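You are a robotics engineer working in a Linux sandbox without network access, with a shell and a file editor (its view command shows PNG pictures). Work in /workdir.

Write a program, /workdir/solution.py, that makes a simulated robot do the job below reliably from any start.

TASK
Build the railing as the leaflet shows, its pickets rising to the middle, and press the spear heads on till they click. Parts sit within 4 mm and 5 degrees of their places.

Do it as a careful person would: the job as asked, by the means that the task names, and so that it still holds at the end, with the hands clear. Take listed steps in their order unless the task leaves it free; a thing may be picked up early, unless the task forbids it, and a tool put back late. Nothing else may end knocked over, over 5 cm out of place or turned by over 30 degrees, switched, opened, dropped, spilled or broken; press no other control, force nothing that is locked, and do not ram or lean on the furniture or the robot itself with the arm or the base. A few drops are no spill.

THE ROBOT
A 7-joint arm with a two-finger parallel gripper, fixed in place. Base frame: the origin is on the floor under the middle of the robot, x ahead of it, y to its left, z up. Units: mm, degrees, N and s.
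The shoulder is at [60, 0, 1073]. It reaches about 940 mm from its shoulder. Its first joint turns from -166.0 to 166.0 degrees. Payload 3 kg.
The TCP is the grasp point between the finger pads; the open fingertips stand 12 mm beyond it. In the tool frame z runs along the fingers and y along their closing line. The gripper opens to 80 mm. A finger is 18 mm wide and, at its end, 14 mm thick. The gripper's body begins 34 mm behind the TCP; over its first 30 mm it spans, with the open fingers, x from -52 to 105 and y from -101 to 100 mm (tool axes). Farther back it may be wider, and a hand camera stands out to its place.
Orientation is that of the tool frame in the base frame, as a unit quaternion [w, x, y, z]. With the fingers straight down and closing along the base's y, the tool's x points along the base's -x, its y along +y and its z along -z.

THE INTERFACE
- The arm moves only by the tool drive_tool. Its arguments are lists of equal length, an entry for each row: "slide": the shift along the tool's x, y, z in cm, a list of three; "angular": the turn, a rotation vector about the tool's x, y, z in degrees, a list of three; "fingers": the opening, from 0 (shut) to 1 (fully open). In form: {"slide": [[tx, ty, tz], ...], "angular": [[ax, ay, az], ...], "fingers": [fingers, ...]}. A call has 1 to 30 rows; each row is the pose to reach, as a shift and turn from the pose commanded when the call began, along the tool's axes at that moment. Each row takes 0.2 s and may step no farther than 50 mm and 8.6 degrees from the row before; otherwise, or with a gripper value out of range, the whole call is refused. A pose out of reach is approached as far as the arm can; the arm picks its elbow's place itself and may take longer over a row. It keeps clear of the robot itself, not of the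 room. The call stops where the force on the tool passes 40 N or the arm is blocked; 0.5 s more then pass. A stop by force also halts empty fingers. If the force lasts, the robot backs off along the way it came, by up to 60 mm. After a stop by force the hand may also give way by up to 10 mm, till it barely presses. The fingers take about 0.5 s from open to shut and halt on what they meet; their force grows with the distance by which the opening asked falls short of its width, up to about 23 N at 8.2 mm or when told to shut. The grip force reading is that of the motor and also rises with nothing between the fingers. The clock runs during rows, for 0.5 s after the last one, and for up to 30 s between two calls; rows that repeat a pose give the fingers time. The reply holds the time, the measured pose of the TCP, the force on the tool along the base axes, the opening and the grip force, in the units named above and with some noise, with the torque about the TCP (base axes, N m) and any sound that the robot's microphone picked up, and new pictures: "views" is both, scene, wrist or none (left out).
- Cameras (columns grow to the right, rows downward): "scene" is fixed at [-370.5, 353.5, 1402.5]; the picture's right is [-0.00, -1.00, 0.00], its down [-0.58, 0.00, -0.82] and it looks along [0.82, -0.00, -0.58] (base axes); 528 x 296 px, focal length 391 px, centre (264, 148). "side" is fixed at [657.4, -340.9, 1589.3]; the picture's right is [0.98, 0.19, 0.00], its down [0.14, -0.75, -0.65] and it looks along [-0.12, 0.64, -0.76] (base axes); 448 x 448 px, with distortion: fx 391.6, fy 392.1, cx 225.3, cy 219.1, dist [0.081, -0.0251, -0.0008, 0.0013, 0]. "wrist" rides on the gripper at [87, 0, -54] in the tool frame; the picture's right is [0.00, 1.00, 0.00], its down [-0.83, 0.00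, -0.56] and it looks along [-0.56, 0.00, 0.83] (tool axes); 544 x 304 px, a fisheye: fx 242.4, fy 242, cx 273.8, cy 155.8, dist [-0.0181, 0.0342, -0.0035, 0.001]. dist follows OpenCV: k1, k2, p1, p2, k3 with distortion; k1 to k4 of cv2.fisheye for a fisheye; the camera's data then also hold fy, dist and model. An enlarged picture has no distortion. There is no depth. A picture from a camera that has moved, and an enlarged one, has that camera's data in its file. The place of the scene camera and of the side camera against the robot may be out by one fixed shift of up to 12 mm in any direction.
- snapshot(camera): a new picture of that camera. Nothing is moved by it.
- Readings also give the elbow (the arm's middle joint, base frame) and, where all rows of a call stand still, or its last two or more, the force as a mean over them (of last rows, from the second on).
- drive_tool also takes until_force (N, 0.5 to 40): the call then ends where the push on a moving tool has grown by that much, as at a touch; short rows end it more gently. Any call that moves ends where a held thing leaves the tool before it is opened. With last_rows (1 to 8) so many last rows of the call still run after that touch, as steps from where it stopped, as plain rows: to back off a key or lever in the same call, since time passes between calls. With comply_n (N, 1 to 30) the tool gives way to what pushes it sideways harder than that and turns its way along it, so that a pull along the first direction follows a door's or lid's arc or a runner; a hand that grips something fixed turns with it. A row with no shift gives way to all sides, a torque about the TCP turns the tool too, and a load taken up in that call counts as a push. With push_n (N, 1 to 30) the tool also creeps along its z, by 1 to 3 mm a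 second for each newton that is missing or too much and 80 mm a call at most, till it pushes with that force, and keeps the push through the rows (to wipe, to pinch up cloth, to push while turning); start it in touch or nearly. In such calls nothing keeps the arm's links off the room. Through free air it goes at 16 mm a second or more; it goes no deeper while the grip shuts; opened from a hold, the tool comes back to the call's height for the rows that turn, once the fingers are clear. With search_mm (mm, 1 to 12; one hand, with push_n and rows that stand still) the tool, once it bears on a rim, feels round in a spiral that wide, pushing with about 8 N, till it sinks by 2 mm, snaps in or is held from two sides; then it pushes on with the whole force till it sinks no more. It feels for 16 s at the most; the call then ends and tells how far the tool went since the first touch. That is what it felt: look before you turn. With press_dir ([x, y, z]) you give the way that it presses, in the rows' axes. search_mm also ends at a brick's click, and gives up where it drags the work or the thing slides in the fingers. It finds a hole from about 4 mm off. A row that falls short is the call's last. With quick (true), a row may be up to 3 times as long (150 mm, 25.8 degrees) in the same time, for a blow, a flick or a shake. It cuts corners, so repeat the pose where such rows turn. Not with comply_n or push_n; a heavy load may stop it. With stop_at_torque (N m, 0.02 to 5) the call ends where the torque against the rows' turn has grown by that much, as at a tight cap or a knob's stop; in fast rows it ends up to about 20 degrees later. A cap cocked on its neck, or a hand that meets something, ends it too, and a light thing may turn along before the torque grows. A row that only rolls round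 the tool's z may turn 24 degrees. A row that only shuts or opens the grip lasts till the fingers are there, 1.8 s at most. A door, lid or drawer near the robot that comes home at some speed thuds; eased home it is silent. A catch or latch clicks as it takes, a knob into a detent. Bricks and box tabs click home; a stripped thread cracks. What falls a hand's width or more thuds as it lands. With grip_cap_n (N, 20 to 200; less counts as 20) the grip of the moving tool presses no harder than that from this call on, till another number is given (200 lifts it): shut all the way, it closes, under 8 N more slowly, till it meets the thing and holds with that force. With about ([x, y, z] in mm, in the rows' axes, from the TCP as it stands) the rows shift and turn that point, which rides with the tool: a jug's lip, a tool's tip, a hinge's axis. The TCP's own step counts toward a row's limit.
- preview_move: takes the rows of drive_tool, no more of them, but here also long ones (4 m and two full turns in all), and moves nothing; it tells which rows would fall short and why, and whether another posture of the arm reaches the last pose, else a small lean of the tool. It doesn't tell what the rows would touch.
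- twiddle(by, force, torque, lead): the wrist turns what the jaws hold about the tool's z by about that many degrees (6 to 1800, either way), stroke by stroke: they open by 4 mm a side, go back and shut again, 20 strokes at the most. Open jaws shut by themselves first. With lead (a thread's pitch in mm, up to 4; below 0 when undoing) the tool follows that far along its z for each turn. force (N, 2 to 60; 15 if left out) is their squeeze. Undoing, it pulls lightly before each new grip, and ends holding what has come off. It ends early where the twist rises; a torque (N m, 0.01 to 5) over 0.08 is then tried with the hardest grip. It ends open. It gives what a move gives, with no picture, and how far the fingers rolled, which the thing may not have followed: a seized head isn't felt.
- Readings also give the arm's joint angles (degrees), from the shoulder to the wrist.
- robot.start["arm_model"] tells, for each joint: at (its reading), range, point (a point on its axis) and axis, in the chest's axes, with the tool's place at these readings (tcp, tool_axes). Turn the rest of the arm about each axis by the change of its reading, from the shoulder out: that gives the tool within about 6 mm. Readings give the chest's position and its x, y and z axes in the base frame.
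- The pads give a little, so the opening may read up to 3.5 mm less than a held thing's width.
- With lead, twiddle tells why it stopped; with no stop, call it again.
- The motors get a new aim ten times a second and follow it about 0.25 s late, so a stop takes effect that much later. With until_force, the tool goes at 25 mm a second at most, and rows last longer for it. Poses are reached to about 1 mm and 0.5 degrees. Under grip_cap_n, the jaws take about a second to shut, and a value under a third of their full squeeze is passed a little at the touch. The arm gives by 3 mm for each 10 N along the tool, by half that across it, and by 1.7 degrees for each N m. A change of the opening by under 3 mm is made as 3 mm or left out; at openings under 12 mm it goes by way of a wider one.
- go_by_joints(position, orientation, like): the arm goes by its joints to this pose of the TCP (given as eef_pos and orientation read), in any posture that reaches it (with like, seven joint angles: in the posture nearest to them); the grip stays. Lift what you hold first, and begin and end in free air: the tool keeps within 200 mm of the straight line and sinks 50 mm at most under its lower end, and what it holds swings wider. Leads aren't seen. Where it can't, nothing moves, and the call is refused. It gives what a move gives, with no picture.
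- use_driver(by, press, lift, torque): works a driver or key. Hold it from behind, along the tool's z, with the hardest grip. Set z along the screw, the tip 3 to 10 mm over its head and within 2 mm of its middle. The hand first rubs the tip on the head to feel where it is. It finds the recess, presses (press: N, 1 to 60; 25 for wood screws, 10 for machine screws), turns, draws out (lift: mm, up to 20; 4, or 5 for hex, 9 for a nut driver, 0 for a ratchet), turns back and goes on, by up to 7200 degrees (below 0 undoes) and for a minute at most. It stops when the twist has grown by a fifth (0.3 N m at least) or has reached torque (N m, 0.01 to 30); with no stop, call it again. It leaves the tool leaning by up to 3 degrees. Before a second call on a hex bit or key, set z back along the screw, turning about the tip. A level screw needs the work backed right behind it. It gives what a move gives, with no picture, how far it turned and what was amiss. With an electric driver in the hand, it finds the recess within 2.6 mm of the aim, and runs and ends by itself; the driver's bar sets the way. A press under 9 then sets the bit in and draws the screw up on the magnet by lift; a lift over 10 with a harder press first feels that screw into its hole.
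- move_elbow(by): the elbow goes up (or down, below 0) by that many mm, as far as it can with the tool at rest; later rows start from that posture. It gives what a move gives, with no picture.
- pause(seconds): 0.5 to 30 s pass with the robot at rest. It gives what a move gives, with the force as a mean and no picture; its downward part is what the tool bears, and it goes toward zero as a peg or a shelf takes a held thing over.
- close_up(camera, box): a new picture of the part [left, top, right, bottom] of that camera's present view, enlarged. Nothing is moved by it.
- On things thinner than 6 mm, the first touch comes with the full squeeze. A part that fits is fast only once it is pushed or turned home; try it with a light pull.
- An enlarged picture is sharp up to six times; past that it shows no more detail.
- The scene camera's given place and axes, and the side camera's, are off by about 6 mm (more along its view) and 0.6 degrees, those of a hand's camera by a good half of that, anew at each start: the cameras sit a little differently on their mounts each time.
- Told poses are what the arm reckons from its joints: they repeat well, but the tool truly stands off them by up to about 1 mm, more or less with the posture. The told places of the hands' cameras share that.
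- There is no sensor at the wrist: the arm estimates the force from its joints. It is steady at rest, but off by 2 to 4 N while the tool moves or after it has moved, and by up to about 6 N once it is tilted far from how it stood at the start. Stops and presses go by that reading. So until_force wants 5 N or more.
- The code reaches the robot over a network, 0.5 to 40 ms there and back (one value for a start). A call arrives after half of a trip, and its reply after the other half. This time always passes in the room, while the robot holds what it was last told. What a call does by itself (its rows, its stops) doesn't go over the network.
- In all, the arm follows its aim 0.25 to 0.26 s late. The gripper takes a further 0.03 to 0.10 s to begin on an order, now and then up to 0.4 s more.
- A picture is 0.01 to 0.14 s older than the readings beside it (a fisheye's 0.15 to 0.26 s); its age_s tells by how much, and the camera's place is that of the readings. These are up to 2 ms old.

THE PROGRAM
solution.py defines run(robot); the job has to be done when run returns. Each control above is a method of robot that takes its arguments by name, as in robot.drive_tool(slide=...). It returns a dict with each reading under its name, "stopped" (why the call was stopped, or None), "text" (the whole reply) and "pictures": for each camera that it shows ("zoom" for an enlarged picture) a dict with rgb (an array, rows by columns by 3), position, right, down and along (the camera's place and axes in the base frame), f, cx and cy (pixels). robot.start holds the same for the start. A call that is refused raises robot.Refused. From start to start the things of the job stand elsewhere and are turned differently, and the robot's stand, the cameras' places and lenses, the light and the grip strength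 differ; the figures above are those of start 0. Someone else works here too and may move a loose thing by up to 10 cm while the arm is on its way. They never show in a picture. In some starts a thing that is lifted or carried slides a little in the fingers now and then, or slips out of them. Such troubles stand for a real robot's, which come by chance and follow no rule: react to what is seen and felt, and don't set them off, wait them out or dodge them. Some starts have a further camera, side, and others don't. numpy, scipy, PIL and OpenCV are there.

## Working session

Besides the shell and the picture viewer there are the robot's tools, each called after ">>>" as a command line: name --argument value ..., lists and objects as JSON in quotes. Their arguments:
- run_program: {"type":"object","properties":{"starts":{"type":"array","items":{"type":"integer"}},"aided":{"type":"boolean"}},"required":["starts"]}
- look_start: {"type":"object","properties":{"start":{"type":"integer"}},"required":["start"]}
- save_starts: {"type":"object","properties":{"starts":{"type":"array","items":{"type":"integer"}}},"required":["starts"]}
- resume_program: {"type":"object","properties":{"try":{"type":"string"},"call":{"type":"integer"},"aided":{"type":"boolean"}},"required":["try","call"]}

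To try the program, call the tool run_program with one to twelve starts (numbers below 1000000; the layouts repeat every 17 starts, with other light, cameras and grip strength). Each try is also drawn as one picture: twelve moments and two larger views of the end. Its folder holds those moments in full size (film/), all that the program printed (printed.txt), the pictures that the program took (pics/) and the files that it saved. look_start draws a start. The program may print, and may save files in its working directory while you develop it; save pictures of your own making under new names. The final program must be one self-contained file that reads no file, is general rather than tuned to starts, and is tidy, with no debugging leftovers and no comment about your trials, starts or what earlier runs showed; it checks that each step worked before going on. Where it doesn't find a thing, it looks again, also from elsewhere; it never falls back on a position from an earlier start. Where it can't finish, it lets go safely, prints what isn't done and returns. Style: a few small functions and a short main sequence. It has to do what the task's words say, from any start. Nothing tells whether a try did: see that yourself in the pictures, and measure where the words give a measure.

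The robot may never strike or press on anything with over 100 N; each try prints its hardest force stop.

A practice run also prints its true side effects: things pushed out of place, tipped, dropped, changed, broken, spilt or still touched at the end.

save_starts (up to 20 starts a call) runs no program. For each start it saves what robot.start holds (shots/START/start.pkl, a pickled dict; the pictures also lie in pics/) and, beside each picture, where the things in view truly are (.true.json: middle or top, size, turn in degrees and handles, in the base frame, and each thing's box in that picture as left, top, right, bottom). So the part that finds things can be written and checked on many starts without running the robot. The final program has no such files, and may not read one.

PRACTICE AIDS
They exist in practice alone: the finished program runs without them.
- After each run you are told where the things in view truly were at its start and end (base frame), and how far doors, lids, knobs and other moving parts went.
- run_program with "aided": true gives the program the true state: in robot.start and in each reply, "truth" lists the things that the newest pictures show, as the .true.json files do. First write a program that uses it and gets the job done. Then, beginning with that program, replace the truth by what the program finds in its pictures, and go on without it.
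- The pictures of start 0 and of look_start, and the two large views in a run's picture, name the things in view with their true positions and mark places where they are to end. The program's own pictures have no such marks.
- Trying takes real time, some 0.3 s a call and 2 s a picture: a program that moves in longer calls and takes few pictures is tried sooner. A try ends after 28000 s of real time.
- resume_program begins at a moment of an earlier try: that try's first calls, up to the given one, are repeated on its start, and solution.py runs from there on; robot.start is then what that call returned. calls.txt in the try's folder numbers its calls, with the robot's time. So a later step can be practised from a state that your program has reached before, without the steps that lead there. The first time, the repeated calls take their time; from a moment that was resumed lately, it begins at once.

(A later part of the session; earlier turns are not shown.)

>>> run_program --starts '[34,35,36,37,38,39,40,41,42]'

```text
start 34: the program ran to its end; ended at 35 s after 34 calls; force stops 0; side effects: none; picture: runs/012_start34/film.png
truly, at the start (base frame, mm): bottom rail middle [452.0, 371.0, 759.0], turned -43.0 degrees; short picket middle [247.0, 634.0, 830.0], turned -47.0 degrees; medium picket middle [333.0, 541.0, 840.0], turned -47.0 degrees; long picket middle [219.0, 665.0, 850.0], turned -47.0 degrees; medium picket middle [276.0, 603.0, 840.0], turned -47.0 degrees; short picket middle [304.0, 572.0, 830.0], turned -47.0 degrees; cast collar middle [223.0, 429.0, 765.0], turned -176.0 degrees; cast collar middle [582.0, 475.0, 765.0], turned 114.0 degrees; cast collar middle [137.0, 608.0, 765.0], turned -45.0 degrees; channel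 rail middle [347.0, 280.0, 759.0], turned -47.0 degrees; flat rail middle [306.0, 242.0, 756.0], turned -47.0 degrees; iron ring middle [639.0, 238.0, 774.0], turned -81.0 degrees; iron ring middle [694.0, 247.0, 774.0], turned -81.0 degrees; iron ring middle [652.0, 155.0, 774.0], turned -81.0 degrees; iron ring middle [707.0, 164.0, 774.0], turned -81.0 degrees; spear head middle [575.0, -51.0, 749.0], turned -25.0 degrees
truly, at the end (base frame, mm): bottom rail middle [452.0, 371.0, 759.0], turned -43.0 degrees; short picket middle [247.0, 634.0, 830.0], turned -47.0 degrees; medium picket middle [333.0, 541.0, 840.0], turned -47.0 degrees; long picket middle [219.0, 665.0, 850.0], turned -47.0 degrees; medium picket middle [276.0, 603.0, 840.0], turned -47.0 degrees; short picket middle [304.0, 572.0, 830.0], turned -47.0 degrees; cast collar middle [223.0, 429.0, 765.0], turned -176.0 degrees; cast collar middle [582.0, 475.0, 765.0], turned 114.0 degrees; cast collar middle [137.0, 608.0, 765.0], turned -45.0 degrees; channel rail middle [347.0, 280.0, 759.0], turned -47.0 degrees; flat rail middle [306.0, 242.0, 756.0], turned -47.0 degrees; iron ring middle [639.0, 238.0, 774.0], turned -81.0 degrees; iron ring middle [694.0, 247.0, 774.0], turned -81.0 degrees; iron ring middle [652.0, 155.0, 774.0], turned -81.0 degrees; iron ring middle [707.0, 164.0, 774.0], turned -81.0 degrees; spear head middle [575.0, -51.0, 749.0], turned -25.0 degrees

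start 35: the program ran to its end; ended at 36 s after 34 calls; force stops 0; side effects: none; picture: runs/012_start35/film.png
truly, at the start (base frame, mm): bottom rail middle [536.0, 469.0, 759.0], turned -40.0 degrees; short picket middle [284.0, 752.0, 830.0], turned -36.0 degrees; medium picket middle [386.0, 678.0, 840.0], turned -36.0 degrees; long picket middle [250.0, 777.0, 850.0], turned -36.0 degrees; medium picket middle [318.0, 727.0, 840.0], turned -36.0 degrees; short picket middle [352.0, 703.0, 830.0], turned -36.0 degrees; cast collar middle [191.0, 638.0, 765.0], turned -50.0 degrees; cast collar middle [276.0, 532.0, 765.0], turned 115.0 degrees; cast collar middle [631.0, 654.0, 765.0], turned -116.0 degrees; channel rail middle [400.0, 390.0, 759.0], turned -48.0 degrees; flat rail middle [358.0, 352.0, 756.0], turned -48.0 degrees; iron ring middle [744.0, 267.0, 774.0], turned -46.0 degrees; iron ring middle [785.0, 306.0, 774.0], turned -46.0 degrees; iron ring middle [803.0, 207.0, 774.0], turned -46.0 degrees; iron ring middle [843.0, 246.0, 774.0], turned -46.0 degrees; spear head middle [732.0, 204.0, 749.0], turned 145.0 degrees
truly, at the end (base frame, mm): bottom rail middle [536.0, 469.0, 759.0], turned -40.0 degrees; short picket middle [284.0, 752.0, 830.0], turned -36.0 degrees; medium picket middle [386.0, 678.0, 840.0], turned -36.0 degrees; long picket middle [250.0, 777.0, 850.0], turned -36.0 degrees; medium picket middle [318.0, 727.0, 840.0], turned -36.0 degrees; short picket middle [352.0, 703.0, 830.0], turned -36.0 degrees; cast collar middle [191.0, 638.0, 765.0], turned -50.0 degrees; cast collar middle [276.0, 532.0, 765.0], turned 115.0 degrees; cast collar middle [631.0, 654.0, 765.0], turned -116.0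 degrees; channel rail middle [400.0, 390.0, 759.0], turned -48.0 degrees; flat rail middle [358.0, 352.0, 756.0], turned -48.0 degrees; iron ring middle [744.0, 267.0, 774.0], turned -46.0 degrees; iron ring middle [785.0, 306.0, 774.0], turned -46.0 degrees; iron ring middle [803.0, 207.0, 774.0], turned -46.0 degrees; iron ring middle [843.0, 246.0, 774.0], turned -46.0 degrees; spear head middle [732.0, 204.0, 749.0], turned 145.0 degrees

start 36: the program ran to its end; ended at 35 s after 34 calls; force stops 0; side effects: none; picture: runs/012_start36/film.png
truly, at the start (base frame, mm): bottom rail middle [544.0, 551.0, 759.0], turned 45.0 degrees; short picket middle [256.0, 716.0, 830.0], turned -53.0 degrees; medium picket middle [332.0, 616.0, 840.0], turned -53.0 degrees; long picket middle [231.0, 750.0, 850.0], turned -53.0 degrees; medium picket middle [281.0, 683.0, 840.0], turned -53.0 degrees; short picket middle [307.0, 649.0, 830.0], turned -53.0 degrees; cast collar middle [384.0, 745.0, 765.0], turned 14.0 degrees; cast collar middle [174.0, 589.0, 765.0], turned -109.0 degrees; cast collar middle [137.0, 852.0, 765.0], turned 158.0 degrees; channel rail middle [401.0, 404.0, 759.0], turned -41.0 degrees; flat rail middle [364.0, 362.0, 756.0], turned -41.0 degrees; iron ring middle [720.0, 289.0, 774.0], turned -48.0 degrees; iron ring middle [761.0, 326.0, 774.0], turned -48.0 degrees; iron ring middle [775.0, 226.0, 774.0], turned -48.0 degrees; iron ring middle [817.0, 263.0, 774.0], turned -48.0 degrees; spear head middle [618.0, 168.0, 749.0], turned 136.0 degrees
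truly, at the end (base frame, mm): bottom rail middle [544.0, 551.0, 759.0], turned 45.0 degrees; short picket middle [256.0, 716.0, 830.0], turned -53.0 degrees; medium picket middle [332.0, 616.0, 840.0], turned -53.0 degrees; long picket middle [231.0, 750.0, 850.0], turned -53.0 degrees; medium picket middle [281.0, 683.0, 840.0], turned -53.0 degrees; short picket middle [307.0, 649.0, 830.0], turned -53.0 degrees; cast collar middle [384.0, 745.0, 765.0], turned 14.0 degrees; cast collar middle [174.0, 589.0, 765.0], turned -109.0 degrees; cast collar middle [137.0, 852.0, 765.0], turned 158.0 degrees; channel rail middle [401.0, 404.0, 759.0], turned -41.0 degrees; flat rail middle [364.0, 362.0, 756.0], turned -41.0 degrees; iron ring middle [720.0, 289.0, 774.0], turned -48.0 degrees; iron ring middle [761.0, 326.0, 774.0], turned -48.0 degrees; iron ring middle [775.0, 226.0, 774.0], turned -48.0 degrees; iron ring middle [817.0, 263.0, 774.0], turned -48.0 degrees; spear head middle [618.0, 168.0, 749.0], turned 136.0 degrees

start 37: the program ran to its end; ended at 35 s after 34 calls; force stops 0; side effects: none; picture: runs/012_start37/film.png
truly, at the start (base frame, mm): bottom rail middle [398.0, 490.0, 759.0], turned -41.0 degrees; short picket middle [185.0, 744.0, 830.0], turned -43.0 degrees; medium picket middle [278.0, 659.0, 840.0], turned -43.0 degrees; long picket middle [155.0, 772.0, 850.0], turned -43.0 degrees; medium picket middle [216.0, 716.0, 840.0], turned -43.0 degrees; short picket middle [247.0, 687.0, 830.0], turned -43.0 degrees; cast collar middle [52.0, 687.0, 765.0], turned 111.0 degrees; cast collar middle [271.0, 777.0, 765.0], turned 71.0 degrees; cast collar middle [52.0, 573.0, 765.0], turned -142.0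 degrees; channel rail middle [296.0, 428.0, 759.0], turned -43.0 degrees; flat rail middle [258.0, 387.0, 756.0], turned -43.0 degrees; iron ring middle [620.0, 276.0, 774.0], turned -38.0 degrees; iron ring middle [655.0, 320.0, 774.0], turned -38.0 degrees; iron ring middle [686.0, 224.0, 774.0], turned -38.0 degrees; iron ring middle [721.0, 268.0, 774.0], turned -38.0 degrees; spear head middle [571.0, 540.0, 749.0], turned 146.0 degrees
truly, at the end (base frame, mm): bottom rail middle [398.0, 490.0, 759.0], turned -41.0 degrees; short picket middle [185.0, 744.0, 830.0], turned -43.0 degrees; medium picket middle [278.0, 659.0, 840.0], turned -43.0 degrees; long picket middle [155.0, 772.0, 850.0], turned -43.0 degrees; medium picket middle [216.0, 716.0, 840.0], turned -43.0 degrees; short picket middle [247.0, 687.0, 830.0], turned -43.0 degrees; cast collar middle [52.0, 687.0, 765.0], turned 111.0 degrees; cast collar middle [271.0, 777.0, 765.0], turned 71.0 degrees; cast collar middle [52.0, 573.0, 765.0], turned -142.0 degrees; channel rail middle [296.0, 428.0, 759.0], turned -43.0 degrees; flat rail middle [258.0, 387.0, 756.0], turned -43.0 degrees; iron ring middle [620.0, 276.0, 774.0], turned -38.0 degrees; iron ring middle [655.0, 320.0, 774.0], turned -38.0 degrees; iron ring middle [686.0, 224.0, 774.0], turned -38.0 degrees; iron ring middle [721.0, 268.0, 774.0], turned -38.0 degrees; spear head middle [571.0, 540.0, 749.0], turned 146.0 degrees

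start 38: the program ran to its end; ended at 35 s after 34 calls; force stops 0; side effects: none; picture: runs/012_start38/film.png
truly, at the start (base frame, mm): bottom rail middle [385.0, 489.0, 759.0], turned -41.0 degrees; short picket middle [166.0, 741.0, 830.0], turned -24.0 degrees; medium picket middle [281.0, 689.0, 840.0], turned -24.0 degrees; long picket middle [128.0, 758.0, 850.0], turned -24.0 degrees; medium picket middle [204.0, 723.0, 840.0], turned -24.0 degrees; short picket middle [243.0, 706.0, 830.0], turned -24.0 degrees; cast collar middle [125.0, 540.0, 765.0], turned 43.0 degrees; cast collar middle [178.0, 581.0, 765.0], turned 170.0 degrees; cast collar middle [422.0, 658.0, 765.0], turned -36.0 degrees; channel rail middle [287.0, 389.0, 759.0], turned -40.0 degrees; flat rail middle [251.0, 346.0, 756.0], turned -40.0 degrees; iron ring middle [584.0, 236.0, 774.0], turned -10.0 degrees; iron ring middle [594.0, 291.0, 774.0], turned -10.0 degrees; iron ring middle [667.0, 222.0, 774.0], turned -10.0 degrees; iron ring middle [677.0, 277.0, 774.0], turned -10.0 degrees; spear head middle [696.0, 98.0, 749.0], turned 48.0 degrees
truly, at the end (base frame, mm): bottom rail middle [385.0, 489.0, 759.0], turned -41.0 degrees; short picket middle [166.0, 741.0, 830.0], turned -24.0 degrees; medium picket middle [281.0, 689.0, 840.0], turned -24.0 degrees; long picket middle [128.0, 758.0, 850.0], turned -24.0 degrees; medium picket middle [204.0, 723.0, 840.0], turned -24.0 degrees; short picket middle [243.0, 706.0, 830.0], turned -24.0 degrees; cast collar middle [125.0, 540.0, 765.0], turned 43.0 degrees; cast collar middle [178.0, 581.0, 765.0], turned 170.0 degrees; cast collar middle [422.0, 658.0, 765.0], turned -36.0 degrees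; channel rail middle [287.0, 389.0, 759.0], turned -40.0 degrees; flat rail middle [251.0, 346.0, 756.0], turned -40.0 degrees; iron ring middle [584.0, 236.0, 774.0], turned -10.0 degrees; iron ring middle [594.0, 291.0, 774.0], turned -10.0 degrees; iron ring middle [667.0, 222.0, 774.0], turned -10.0 degrees; iron ring middle [677.0, 277.0, 774.0], turned -10.0 degrees; spear head middle [696.0, 98.0, 749.0], turned 48.0 degrees

start 39: the program ran to its end; ended at 36 s after 34 calls; force stops 0; side effects: none; picture: runs/012_start39/film.png
truly, at the start (base frame, mm): bottom rail middle [534.0, 480.0, 759.0], turned 150.0 degrees; short picket middle [292.0, 726.0, 830.0], turned -45.0 degrees; medium picket middle [381.0, 637.0, 840.0], turned -45.0 degrees; long picket middle [262.0, 756.0, 850.0], turned -45.0 degrees; medium picket middle [322.0, 697.0, 840.0], turned -45.0 degrees; short picket middle [351.0, 667.0, 830.0], turned -45.0 degrees; cast collar middle [250.0, 446.0, 765.0], turned 2.0 degrees; cast collar middle [267.0, 604.0, 765.0], turned -79.0 degrees; cast collar middle [583.0, 723.0, 765.0], turned -163.0 degrees; channel rail middle [458.0, 344.0, 759.0], turned -42.0 degrees; flat rail middle [421.0, 302.0, 756.0], turned -42.0 degrees; iron ring middle [763.0, 262.0, 774.0], turned -78.0 degrees; iron ring middle [818.0, 274.0, 774.0], turned -78.0 degrees; iron ring middle [781.0, 180.0, 774.0], turned -78.0 degrees; iron ring middle [836.0, 192.0, 774.0], turned -78.0 degrees; spear head middle [590.0, 171.0, 749.0], turned 121.0 degrees
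truly, at the end (base frame, mm): bottom rail middle [534.0, 480.0, 759.0], turned 150.0 degrees; short picket middle [292.0, 726.0, 830.0], turned -45.0 degrees; medium picket middle [381.0, 637.0, 840.0], turned -45.0 degrees; long picket middle [262.0, 756.0, 850.0], turned -45.0 degrees; medium picket middle [322.0, 697.0, 840.0], turned -45.0 degrees; short picket middle [351.0, 667.0, 830.0], turned -45.0 degrees; cast collar middle [250.0, 446.0, 765.0], turned 2.0 degrees; cast collar middle [267.0, 604.0, 765.0], turned -79.0 degrees; cast collar middle [583.0, 723.0, 765.0], turned -163.0 degrees; channel rail middle [458.0, 344.0, 759.0], turned -42.0 degrees; flat rail middle [421.0, 302.0, 756.0], turned -42.0 degrees; iron ring middle [763.0, 262.0, 774.0], turned -78.0 degrees; iron ring middle [818.0, 274.0, 774.0], turned -78.0 degrees; iron ring middle [781.0, 180.0, 774.0], turned -78.0 degrees; iron ring middle [836.0, 192.0, 774.0], turned -78.0 degrees; spear head middle [590.0, 171.0, 749.0], turned 121.0 degrees

start 40: the program ran to its end; ended at 35 s after 34 calls; force stops 0; side effects: none; picture: runs/012_start40/film.png
truly, at the start (base frame, mm): bottom rail middle [466.0, 570.0, 759.0], turned 47.0 degrees; short picket middle [339.0, 789.0, 830.0], turned -68.0 degrees; medium picket middle [386.0, 672.0, 840.0], turned -68.0 degrees; long picket middle [324.0, 828.0, 850.0], turned -68.0 degrees; medium picket middle [355.0, 750.0, 840.0], turned -68.0 degrees; short picket middle [371.0, 711.0, 830.0], turned -68.0 degrees; cast collar middle [242.0, 669.0, 765.0], turned 129.0 degrees; cast collar middle [225.0, 490.0, 765.0], turned 4.0 degrees; cast collar middle [130.0, 515.0, 765.0], turned -95.0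 degrees; channel rail middle [374.0, 352.0, 759.0], turned -51.0 degrees; flat rail middle [330.0, 317.0, 756.0], turned -51.0 degrees; iron ring middle [622.0, 198.0, 774.0], turned -55.0 degrees; iron ring middle [667.0, 230.0, 774.0], turned -55.0 degrees; iron ring middle [670.0, 129.0, 774.0], turned -55.0 degrees; iron ring middle [715.0, 161.0, 774.0], turned -55.0 degrees; spear head middle [653.0, 340.0, 749.0], turned 22.0 degrees
truly, at the end (base frame, mm): bottom rail middle [466.0, 570.0, 759.0], turned 47.0 degrees; short picket middle [339.0, 789.0, 830.0], turned -68.0 degrees; medium picket middle [386.0, 672.0, 840.0], turned -68.0 degrees; long picket middle [324.0, 828.0, 850.0], turned -68.0 degrees; medium picket middle [355.0, 750.0, 840.0], turned -68.0 degrees; short picket middle [371.0, 711.0, 830.0], turned -68.0 degrees; cast collar middle [242.0, 669.0, 765.0], turned 129.0 degrees; cast collar middle [225.0, 490.0, 765.0], turned 4.0 degrees; cast collar middle [130.0, 515.0, 765.0], turned -95.0 degrees; channel rail middle [374.0, 352.0, 759.0], turned -51.0 degrees; flat rail middle [330.0, 317.0, 756.0], turned -51.0 degrees; iron ring middle [622.0, 198.0, 774.0], turned -55.0 degrees; iron ring middle [667.0, 230.0, 774.0], turned -55.0 degrees; iron ring middle [670.0, 129.0, 774.0], turned -55.0 degrees; iron ring middle [715.0, 161.0, 774.0], turned -55.0 degrees; spear head middle [653.0, 340.0, 749.0], turned 22.0 degrees

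start 41: the program ran to its end; ended at 36 s after 34 calls; force stops 0; side effects: none; picture: runs/012_start41/film.png
truly, at the start (base frame, mm): bottom rail middle [518.0, 454.0, 759.0], turned 138.0 degrees; short picket middle [279.0, 749.0, 830.0], turned -81.0 degrees; medium picket middle [299.0, 624.0, 840.0], turned -81.0 degrees; long picket middle [272.0, 790.0, 850.0], turned -81.0 degrees; medium picket middle [286.0, 707.0, 840.0], turned -81.0 degrees; short picket middle [293.0, 666.0, 830.0], turned -81.0 degrees; cast collar middle [132.0, 559.0, 765.0], turned 8.0 degrees; cast collar middle [59.0, 640.0, 765.0], turned 20.0 degrees; cast collar middle [347.0, 452.0, 765.0], turned -150.0 degrees; channel rail middle [320.0, 319.0, 759.0], turned -41.0 degrees; flat rail middle [283.0, 277.0, 756.0], turned -41.0 degrees; iron ring middle [661.0, 257.0, 774.0], turned -43.0 degrees; iron ring middle [699.0, 298.0, 774.0], turned -43.0 degrees; iron ring middle [722.0, 200.0, 774.0], turned -43.0 degrees; iron ring middle [761.0, 241.0, 774.0], turned -43.0 degrees; spear head middle [427.0, 135.0, 749.0], turned -73.0 degrees
truly, at the end (base frame, mm): bottom rail middle [518.0, 454.0, 759.0], turned 138.0 degrees; short picket middle [279.0, 749.0, 830.0], turned -81.0 degrees; medium picket middle [299.0, 624.0, 840.0], turned -81.0 degrees; long picket middle [272.0, 790.0, 850.0], turned -81.0 degrees; medium picket middle [286.0, 707.0, 840.0], turned -81.0 degrees; short picket middle [293.0, 666.0, 830.0], turned -81.0 degrees; cast collar middle [132.0, 559.0, 765.0], turned 8.0 degrees; cast collar middle [59.0, 640.0, 765.0], turned 20.0 degrees; cast collar middle [347.0, 452.0, 765.0], turned -150.0 degrees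; channel rail middle [320.0, 319.0, 759.0], turned -41.0 degrees; flat rail middle [283.0, 277.0, 756.0], turned -41.0 degrees; iron ring middle [661.0, 257.0, 774.0], turned -43.0 degrees; iron ring middle [699.0, 298.0, 774.0], turned -43.0 degrees; iron ring middle [722.0, 200.0, 774.0], turned -43.0 degrees; iron ring middle [761.0, 241.0, 774.0], turned -43.0 degrees; spear head middle [427.0, 135.0, 749.0], turned -73.0 degrees

start 42: the program ran to its end; ended at 35 s after 34 calls; force stops 0; side effects: none; picture: runs/012_start42/film.png
truly, at the start (base frame, mm): bottom rail middle [386.0, 490.0, 759.0], turned -49.0 degrees; short picket middle [229.0, 838.0, 830.0], turned -45.0 degrees; medium picket middle [318.0, 749.0, 840.0], turned -45.0 degrees; long picket middle [199.0, 868.0, 850.0], turned -45.0 degrees; medium picket middle [258.0, 808.0, 840.0], turned -45.0 degrees; short picket middle [288.0, 779.0, 830.0], turned -45.0 degrees; cast collar middle [156.0, 779.0, 765.0], turned 95.0 degrees; cast collar middle [207.0, 644.0, 765.0], turned -54.0 degrees; cast collar middle [70.0, 562.0, 765.0], turned 148.0 degrees; channel rail middle [237.0, 461.0, 759.0], turned -46.0 degrees; flat rail middle [196.0, 422.0, 756.0], turned -46.0 degrees; iron ring middle [604.0, 395.0, 774.0], turned -67.0 degrees; iron ring middle [656.0, 417.0, 774.0], turned -67.0 degrees; iron ring middle [637.0, 318.0, 774.0], turned -67.0 degrees; iron ring middle [688.0, 339.0, 774.0], turned -67.0 degrees; spear head middle [477.0, 265.0, 749.0], turned 21.0 degrees
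truly, at the end (base frame, mm): bottom rail middle [386.0, 490.0, 759.0], turned -49.0 degrees; short picket middle [229.0, 838.0, 830.0], turned -45.0 degrees; medium picket middle [318.0, 749.0, 840.0], turned -45.0 degrees; long picket middle [199.0, 868.0, 850.0], turned -45.0 degrees; medium picket middle [258.0, 808.0, 840.0], turned -45.0 degrees; short picket middle [288.0, 779.0, 830.0], turned -45.0 degrees; cast collar middle [156.0, 779.0, 765.0], turned 95.0 degrees; cast collar middle [207.0, 644.0, 765.0], turned -54.0 degrees; cast collar middle [70.0, 562.0, 765.0], turned 148.0 degrees; channel rail middle [237.0, 461.0, 759.0], turned -46.0 degrees; flat rail middle [196.0, 422.0, 756.0], turned -46.0 degrees; iron ring middle [604.0, 395.0, 774.0], turned -67.0 degrees; iron ring middle [656.0, 417.0, 774.0], turned -67.0 degrees; iron ring middle [637.0, 318.0, 774.0], turned -67.0 degrees; iron ring middle [688.0, 339.0, 774.0], turned -67.0 degrees; spear head middle [477.0, 265.0, 749.0], turned 21.0 degrees
```

>>> run_program --starts '[43,44,45,46,47,48,49,50]'

```text
start 43: the program ran to its end; ended at 36 s after 34 calls; force stops 0; side effects: none; picture: runs/013_start43/film.png
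truly, at the start (base frame, mm): bottom rail middle [583.0, 164.0, 759.0], turned -88.0 degrees; short picket middle [615.0, 604.0, 830.0], turned -111.0 degrees; medium picket middle [570.0, 486.0, 840.0], turned -111.0 degrees; long picket middle [630.0, 643.0, 850.0], turned -111.0 degrees; medium picket middle [600.0, 565.0, 840.0], turned -111.0 degrees; short picket middle [585.0, 525.0, 830.0], turned -111.0 degrees; cast collar middle [387.0, 520.0, 765.0], turned -6.0 degrees; cast collar middle [375.0, 423.0, 765.0], turned 40.0 degrees; cast collar middle [732.0, 249.0, 765.0], turned -148.0 degrees; channel rail middle [461.0, 208.0, 759.0], turned -93.0 degrees; flat rail middle [405.0, 211.0, 756.0], turned -93.0 degrees; iron ring middle [597.0, -62.0, 774.0], turned -87.0 degrees; iron ring middle [653.0, -58.0, 774.0], turned -87.0 degrees; iron ring middle [602.0, -145.0, 774.0], turned -87.0 degrees; iron ring middle [658.0, -142.0, 774.0], turned -87.0 degrees; spear head middle [715.0, 0.0, 749.0], turned 111.0 degrees
truly, at the end (base frame, mm): bottom rail middle [583.0, 164.0, 759.0], turned -88.0 degrees; short picket middle [615.0, 604.0, 830.0], turned -111.0 degrees; medium picket middle [570.0, 486.0, 840.0], turned -111.0 degrees; long picket middle [630.0, 643.0, 850.0], turned -111.0 degrees; medium picket middle [600.0, 565.0, 840.0], turned -111.0 degrees; short picket middle [585.0, 525.0, 830.0], turned -111.0 degrees; cast collar middle [387.0, 520.0, 765.0], turned -6.0 degrees; cast collar middle [375.0, 423.0, 765.0], turned 40.0 degrees; cast collar middle [732.0, 249.0, 765.0], turned -148.0 degrees; channel rail middle [461.0, 208.0, 759.0], turned -93.0 degrees; flat rail middle [405.0, 211.0, 756.0], turned -93.0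 degrees; iron ring middle [597.0, -62.0, 774.0], turned -87.0 degrees; iron ring middle [653.0, -58.0, 774.0], turned -87.0 degrees; iron ring middle [602.0, -145.0, 774.0], turned -87.0 degrees; iron ring middle [658.0, -142.0, 774.0], turned -87.0 degrees; spear head middle [715.0, 0.0, 749.0], turned 111.0 degrees

start 44: the program ran to its end; ended at 33 s after 34 calls; force stops 0; side effects: none; picture: runs/013_start44/film.png
truly, at the start (base frame, mm): bottom rail middle [731.0, 43.0, 759.0], turned 95.0 degrees; short picket middle [750.0, 420.0, 830.0], turned -77.0 degrees; medium picket middle [778.0, 297.0, 840.0], turned -77.0 degrees; long picket middle [740.0, 461.0, 850.0], turned -77.0 degrees; medium picket middle [759.0, 379.0, 840.0], turned -77.0 degrees; short picket middle [769.0, 338.0, 830.0], turned -77.0 degrees; cast collar middle [582.0, 558.0, 765.0], turned -80.0 degrees; cast collar middle [644.0, 332.0, 765.0], turned -103.0 degrees; cast collar middle [574.0, 467.0, 765.0], turned 149.0 degrees; channel rail middle [532.0, 148.0, 759.0], turned -92.0 degrees; flat rail middle [476.0, 150.0, 756.0], turned -92.0 degrees; iron ring middle [689.0, -197.0, 774.0], turned -107.0 degrees; iron ring middle [743.0, -213.0, 774.0], turned -107.0 degrees; iron ring middle [665.0, -278.0, 774.0], turned -107.0 degrees; iron ring middle [719.0, -294.0, 774.0], turned -107.0 degrees; spear head middle [595.0, -4.0, 749.0], turned -30.0 degrees
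truly, at the end (base frame, mm): bottom rail middle [731.0, 43.0, 759.0], turned 95.0 degrees; short picket middle [750.0, 420.0, 830.0], turned -77.0 degrees; medium picket middle [778.0, 297.0, 840.0], turned -77.0 degrees; long picket middle [740.0, 461.0, 850.0], turned -77.0 degrees; medium picket middle [759.0, 379.0, 840.0], turned -77.0 degrees; short picket middle [769.0, 338.0, 830.0], turned -77.0 degrees; cast collar middle [582.0, 558.0, 765.0], turned -80.0 degrees; cast collar middle [644.0, 332.0, 765.0], turned -103.0 degrees; cast collar middle [574.0, 467.0, 765.0], turned 149.0 degrees; channel rail middle [532.0, 148.0, 759.0], turned -92.0 degrees; flat rail middle [476.0, 150.0, 756.0], turned -92.0 degrees; iron ring middle [689.0, -197.0, 774.0], turned -107.0 degrees; iron ring middle [743.0, -213.0, 774.0], turned -107.0 degrees; iron ring middle [665.0, -278.0, 774.0], turned -107.0 degrees; iron ring middle [719.0, -294.0, 774.0], turned -107.0 degrees; spear head middle [595.0, -4.0, 749.0], turned -30.0 degrees

start 45: the program ran to its end; ended at 34 s after 34 calls; force stops 0; side effects: none; picture: runs/013_start45/film.png
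truly, at the start (base frame, mm): bottom rail middle [558.0, 582.0, 759.0], turned -137.0 degrees; short picket middle [315.0, 710.0, 830.0], turned -58.0 degrees; medium picket middle [383.0, 603.0, 840.0], turned -58.0 degrees; long picket middle [293.0, 745.0, 850.0], turned -58.0 degrees; medium picket middle [338.0, 674.0, 840.0], turned -58.0 degrees; short picket middle [360.0, 639.0, 830.0], turned -58.0 degrees; cast collar middle [188.0, 626.0, 765.0], turned -72.0 degrees; cast collar middle [277.0, 546.0, 765.0], turned 16.0 degrees; cast collar middle [433.0, 744.0, 765.0], turned 77.0 degrees; channel rail middle [467.0, 374.0, 759.0], turned -47.0 degrees; flat rail middle [426.0, 336.0, 756.0], turned -47.0 degrees; iron ring middle [757.0, 307.0, 774.0], turned -45.0 degrees; iron ring middle [796.0, 346.0, 774.0], turned -45.0 degrees; iron ring middle [816.0, 247.0, 774.0], turned -45.0 degrees; iron ring middle [856.0, 287.0, 774.0], turned -45.0 degrees; spear head middle [623.0, 98.0, 749.0], turned 137.0 degrees
truly, at the end (base frame, mm): bottom rail middle [558.0, 582.0, 759.0], turned -137.0 degrees; short picket middle [315.0, 710.0, 830.0], turned -58.0 degrees; medium picket middle [383.0, 603.0, 840.0], turned -58.0 degrees; long picket middle [293.0, 745.0, 850.0], turned -58.0 degrees; medium picket middle [338.0, 674.0, 840.0], turned -58.0 degrees; short picket middle [360.0, 639.0, 830.0], turned -58.0 degrees; cast collar middle [188.0, 626.0, 765.0], turned -72.0 degrees; cast collar middle [277.0, 546.0, 765.0], turned 16.0 degrees; cast collar middle [433.0, 744.0, 765.0], turned 77.0 degrees; channel rail middle [467.0, 374.0, 759.0], turned -47.0 degrees; flat rail middle [426.0, 336.0, 756.0], turned -47.0 degrees; iron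 ring middle [757.0, 307.0, 774.0], turned -45.0 degrees; iron ring middle [796.0, 346.0, 774.0], turned -45.0 degrees; iron ring middle [816.0, 247.0, 774.0], turned -45.0 degrees; iron ring middle [856.0, 287.0, 774.0], turned -45.0 degrees; spear head middle [623.0, 98.0, 749.0], turned 137.0 degrees

start 46: the program ran to its end; ended at 35 s after 34 calls; force stops 0; side effects: none; picture: runs/013_start46/film.png
truly, at the start (base frame, mm): bottom rail middle [527.0, 486.0, 759.0], turned -45.0 degrees; short picket middle [304.0, 731.0, 830.0], turned -61.0 degrees; medium picket middle [366.0, 621.0, 840.0], turned -61.0 degrees; long picket middle [283.0, 768.0, 850.0], turned -61.0 degrees; medium picket middle [325.0, 694.0, 840.0], turned -61.0 degrees; short picket middle [345.0, 658.0, 830.0], turned -61.0 degrees; cast collar middle [604.0, 697.0, 765.0], turned -51.0 degrees; cast collar middle [185.0, 538.0, 765.0], turned 117.0 degrees; cast collar middle [162.0, 627.0, 765.0], turned 160.0 degrees; channel rail middle [460.0, 340.0, 759.0], turned -25.0 degrees; flat rail middle [435.0, 290.0, 756.0], turned -25.0 degrees; iron ring middle [671.0, 331.0, 774.0], turned -49.0 degrees; iron ring middle [713.0, 368.0, 774.0], turned -49.0 degrees; iron ring middle [726.0, 268.0, 774.0], turned -49.0 degrees; iron ring middle [768.0, 305.0, 774.0], turned -49.0 degrees; spear head middle [641.0, 52.0, 749.0], turned 171.0 degrees
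truly, at the end (base frame, mm): bottom rail middle [527.0, 486.0, 759.0], turned -45.0 degrees; short picket middle [304.0, 731.0, 830.0], turned -61.0 degrees; medium picket middle [366.0, 621.0, 840.0], turned -61.0 degrees; long picket middle [283.0, 768.0, 850.0], turned -61.0 degrees; medium picket middle [325.0, 694.0, 840.0], turned -61.0 degrees; short picket middle [345.0, 658.0, 830.0], turned -61.0 degrees; cast collar middle [604.0, 697.0, 765.0], turned -51.0 degrees; cast collar middle [185.0, 538.0, 765.0], turned 117.0 degrees; cast collar middle [162.0, 627.0, 765.0], turned 160.0 degrees; channel rail middle [460.0, 340.0, 759.0], turned -25.0 degrees; flat rail middle [435.0, 290.0, 756.0], turned -25.0 degrees; iron ring middle [671.0, 331.0, 774.0], turned -49.0 degrees; iron ring middle [713.0, 368.0, 774.0], turned -49.0 degrees; iron ring middle [726.0, 268.0, 774.0], turned -49.0 degrees; iron ring middle [768.0, 305.0, 774.0], turned -49.0 degrees; spear head middle [641.0, 52.0, 749.0], turned 171.0 degrees

start 47: the program ran to its end; ended at 34 s after 34 calls; force stops 0; side effects: none; picture: runs/013_start47/film.png
truly, at the start (base frame, mm): bottom rail middle [531.0, 533.0, 759.0], turned -119.0 degrees; short picket middle [351.0, 757.0, 830.0], turned -77.0 degrees; medium picket middle [380.0, 634.0, 840.0], turned -77.0 degrees; long picket middle [342.0, 798.0, 850.0], turned -77.0 degrees; medium picket middle [361.0, 716.0, 840.0], turned -77.0 degrees; short picket middle [370.0, 675.0, 830.0], turned -77.0 degrees; cast collar middle [229.0, 658.0, 765.0], turned 131.0 degrees; cast collar middle [179.0, 712.0, 765.0], turned 97.0 degrees; cast collar middle [149.0, 483.0, 765.0], turned 141.0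 degrees; channel rail middle [342.0, 328.0, 759.0], turned -44.0 degrees; flat rail middle [303.0, 288.0, 756.0], turned -44.0 degrees; iron ring middle [618.0, 181.0, 774.0], turned -45.0 degrees; iron ring middle [658.0, 221.0, 774.0], turned -45.0 degrees; iron ring middle [678.0, 122.0, 774.0], turned -45.0 degrees; iron ring middle [717.0, 162.0, 774.0], turned -45.0 degrees; spear head middle [540.0, 190.0, 749.0], turned 52.0 degrees
truly, at the end (base frame, mm): bottom rail middle [531.0, 533.0, 759.0], turned -119.0 degrees; short picket middle [351.0, 757.0, 830.0], turned -77.0 degrees; medium picket middle [380.0, 634.0, 840.0], turned -77.0 degrees; long picket middle [342.0, 798.0, 850.0], turned -77.0 degrees; medium picket middle [361.0, 716.0, 840.0], turned -77.0 degrees; short picket middle [370.0, 675.0, 830.0], turned -77.0 degrees; cast collar middle [229.0, 658.0, 765.0], turned 131.0 degrees; cast collar middle [179.0, 712.0, 765.0], turned 97.0 degrees; cast collar middle [149.0, 483.0, 765.0], turned 141.0 degrees; channel rail middle [342.0, 328.0, 759.0], turned -44.0 degrees; flat rail middle [303.0, 288.0, 756.0], turned -44.0 degrees; iron ring middle [618.0, 181.0, 774.0], turned -45.0 degrees; iron ring middle [658.0, 221.0, 774.0], turned -45.0 degrees; iron ring middle [678.0, 122.0, 774.0], turned -45.0 degrees; iron ring middle [717.0, 162.0, 774.0], turned -45.0 degrees; spear head middle [540.0, 190.0, 749.0], turned 52.0 degrees

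start 48: the program ran to its end; ended at 34 s after 34 calls; force stops 0; side effects: none; picture: runs/013_start48/film.png
truly, at the start (base frame, mm): bottom rail middle [436.0, 618.0, 759.0], turned 41.0 degrees; short picket middle [101.0, 638.0, 830.0], turned -58.0 degrees; medium picket middle [168.0, 531.0, 840.0], turned -58.0 degrees; long picket middle [79.0, 674.0, 850.0], turned -58.0 degrees; medium picket middle [124.0, 603.0, 840.0], turned -58.0 degrees; short picket middle [146.0, 567.0, 830.0], turned -58.0 degrees; cast collar middle [242.0, 740.0, 765.0], turned 111.0 degrees; cast collar middle [5.0, 554.0, 765.0], turned 55.0 degrees; cast collar middle [246.0, 815.0, 765.0], turned -141.0 degrees; channel rail middle [334.0, 413.0, 759.0], turned -37.0 degrees; flat rail middle [300.0, 369.0, 756.0], turned -37.0 degrees; iron ring middle [546.0, 249.0, 774.0], turned -62.0 degrees; iron ring middle [596.0, 275.0, 774.0], turned -62.0 degrees; iron ring middle [586.0, 175.0, 774.0], turned -62.0 degrees; iron ring middle [635.0, 201.0, 774.0], turned -62.0 degrees; spear head middle [544.0, 550.0, 749.0], turned -1.0 degrees
truly, at the end (base frame, mm): bottom rail middle [436.0, 618.0, 759.0], turned 41.0 degrees; short picket middle [101.0, 638.0, 830.0], turned -58.0 degrees; medium picket middle [168.0, 531.0, 840.0], turned -58.0 degrees; long picket middle [79.0, 674.0, 850.0], turned -58.0 degrees; medium picket middle [124.0, 603.0, 840.0], turned -58.0 degrees; short picket middle [146.0, 567.0, 830.0], turned -58.0 degrees; cast collar middle [242.0, 740.0, 765.0], turned 111.0 degrees; cast collar middle [5.0, 554.0, 765.0], turned 55.0 degrees; cast collar middle [246.0, 815.0, 765.0], turned -141.0 degrees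; channel rail middle [334.0, 413.0, 759.0], turned -37.0 degrees; flat rail middle [300.0, 369.0, 756.0], turned -37.0 degrees; iron ring middle [546.0, 249.0, 774.0], turned -62.0 degrees; iron ring middle [596.0, 275.0, 774.0], turned -62.0 degrees; iron ring middle [586.0, 175.0, 774.0], turned -62.0 degrees; iron ring middle [635.0, 201.0, 774.0], turned -62.0 degrees; spear head middle [544.0, 550.0, 749.0], turned -1.0 degrees

start 49: the program ran to its end; ended at 35 s after 34 calls; force stops 0; side effects: none; picture: runs/013_start49/film.png
truly, at the start (base frame, mm): bottom rail middle [640.0, 0.0, 759.0], turned -90.0 degrees; short picket middle [663.0, 385.0, 830.0], turned -95.0 degrees; medium picket middle [652.0, 259.0, 840.0], turned -95.0 degrees; long picket middle [667.0, 426.0, 850.0], turned -95.0 degrees; medium picket middle [660.0, 343.0, 840.0], turned -95.0 degrees; short picket middle [656.0, 301.0, 830.0], turned -95.0 degrees; cast collar middle [780.0, 15.0, 765.0], turned 172.0 degrees; cast collar middle [487.0, 329.0, 765.0], turned -14.0 degrees; cast collar middle [878.0, 335.0, 765.0], turned -67.0 degrees; channel rail middle [476.0, 55.0, 759.0], turned -91.0 degrees; flat rail middle [420.0, 55.0, 756.0], turned -91.0 degrees; iron ring middle [686.0, -265.0, 774.0], turned -101.0 degrees; iron ring middle [741.0, -276.0, 774.0], turned -101.0 degrees; iron ring middle [670.0, -347.0, 774.0], turned -101.0 degrees; iron ring middle [725.0, -358.0, 774.0], turned -101.0 degrees; spear head middle [558.0, -318.0, 749.0], turned 36.0 degrees
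truly, at the end (base frame, mm): bottom rail middle [640.0, 0.0, 759.0], turned -90.0 degrees; short picket middle [663.0, 385.0, 830.0], turned -95.0 degrees; medium picket middle [652.0, 259.0, 840.0], turned -95.0 degrees; long picket middle [667.0, 426.0, 850.0], turned -95.0 degrees; medium picket middle [660.0, 343.0, 840.0], turned -95.0 degrees; short picket middle [656.0, 301.0, 830.0], turned -95.0 degrees; cast collar middle [780.0, 15.0, 765.0], turned 172.0 degrees; cast collar middle [487.0, 329.0, 765.0], turned -14.0 degrees; cast collar middle [878.0, 335.0, 765.0], turned -67.0 degrees; channel rail middle [476.0, 55.0, 759.0], turned -91.0 degrees; flat rail middle [420.0, 55.0, 756.0], turned -91.0 degrees; iron ring middle [686.0, -265.0, 774.0], turned -101.0 degrees; iron ring middle [741.0, -276.0, 774.0], turned -101.0 degrees; iron ring middle [670.0, -347.0, 774.0], turned -101.0 degrees; iron ring middle [725.0, -358.0, 774.0], turned -101.0 degrees; spear head middle [558.0, -318.0, 749.0], turned 36.0 degrees

start 50: the program ran to its end; ended at 34 s after 34 calls; force stops 0; side effects: none; picture: runs/013_start50/film.png
truly, at the start (base frame, mm): bottom rail middle [649.0, 69.0, 759.0], turned -104.0 degrees; short picket middle [716.0, 413.0, 830.0], turned -71.0 degrees; medium picket middle [756.0, 294.0, 840.0], turned -71.0 degrees; long picket middle [702.0, 453.0, 850.0], turned -71.0 degrees; medium picket middle [729.0, 373.0, 840.0], turned -71.0 degrees; short picket middle [743.0, 333.0, 830.0], turned -71.0 degrees; cast collar middle [456.0, 299.0, 765.0], turned 133.0 degrees; cast collar middle [583.0, 393.0, 765.0], turned 15.0 degrees; cast collar middle [732.0, 573.0, 765.0], turned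 -94.0 degrees; channel rail middle [496.0, 84.0, 759.0], turned -86.0 degrees; flat rail middle [440.0, 79.0, 756.0], turned -86.0 degrees; iron ring middle [663.0, -251.0, 774.0], turned -95.0 degrees; iron ring middle [719.0, -256.0, 774.0], turned -95.0 degrees; iron ring middle [655.0, -334.0, 774.0], turned -95.0 degrees; iron ring middle [711.0, -340.0, 774.0], turned -95.0 degrees; spear head middle [457.0, -205.0, 749.0], turned -110.0 degrees
truly, at the end (base frame, mm): bottom rail middle [649.0, 69.0, 759.0], turned -104.0 degrees; short picket middle [716.0, 413.0, 830.0], turned -71.0 degrees; medium picket middle [756.0, 294.0, 840.0], turned -71.0 degrees; long picket middle [702.0, 453.0, 850.0], turned -71.0 degrees; medium picket middle [729.0, 373.0, 840.0], turned -71.0 degrees; short picket middle [743.0, 333.0, 830.0], turned -71.0 degrees; cast collar middle [456.0, 299.0, 765.0], turned 133.0 degrees; cast collar middle [583.0, 393.0, 765.0], turned 15.0 degrees; cast collar middle [732.0, 573.0, 765.0], turned -94.0 degrees; channel rail middle [496.0, 84.0, 759.0], turned -86.0 degrees; flat rail middle [440.0, 79.0, 756.0], turned -86.0 degrees; iron ring middle [663.0, -251.0, 774.0], turned -95.0 degrees; iron ring middle [719.0, -256.0, 774.0], turned -95.0 degrees; iron ring middle [655.0, -334.0, 774.0], turned -95.0 degrees; iron ring middle [711.0, -340.0, 774.0], turned -95.0 degrees; spear head middle [457.0, -205.0, 749.0], turned -110.0 degrees
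```

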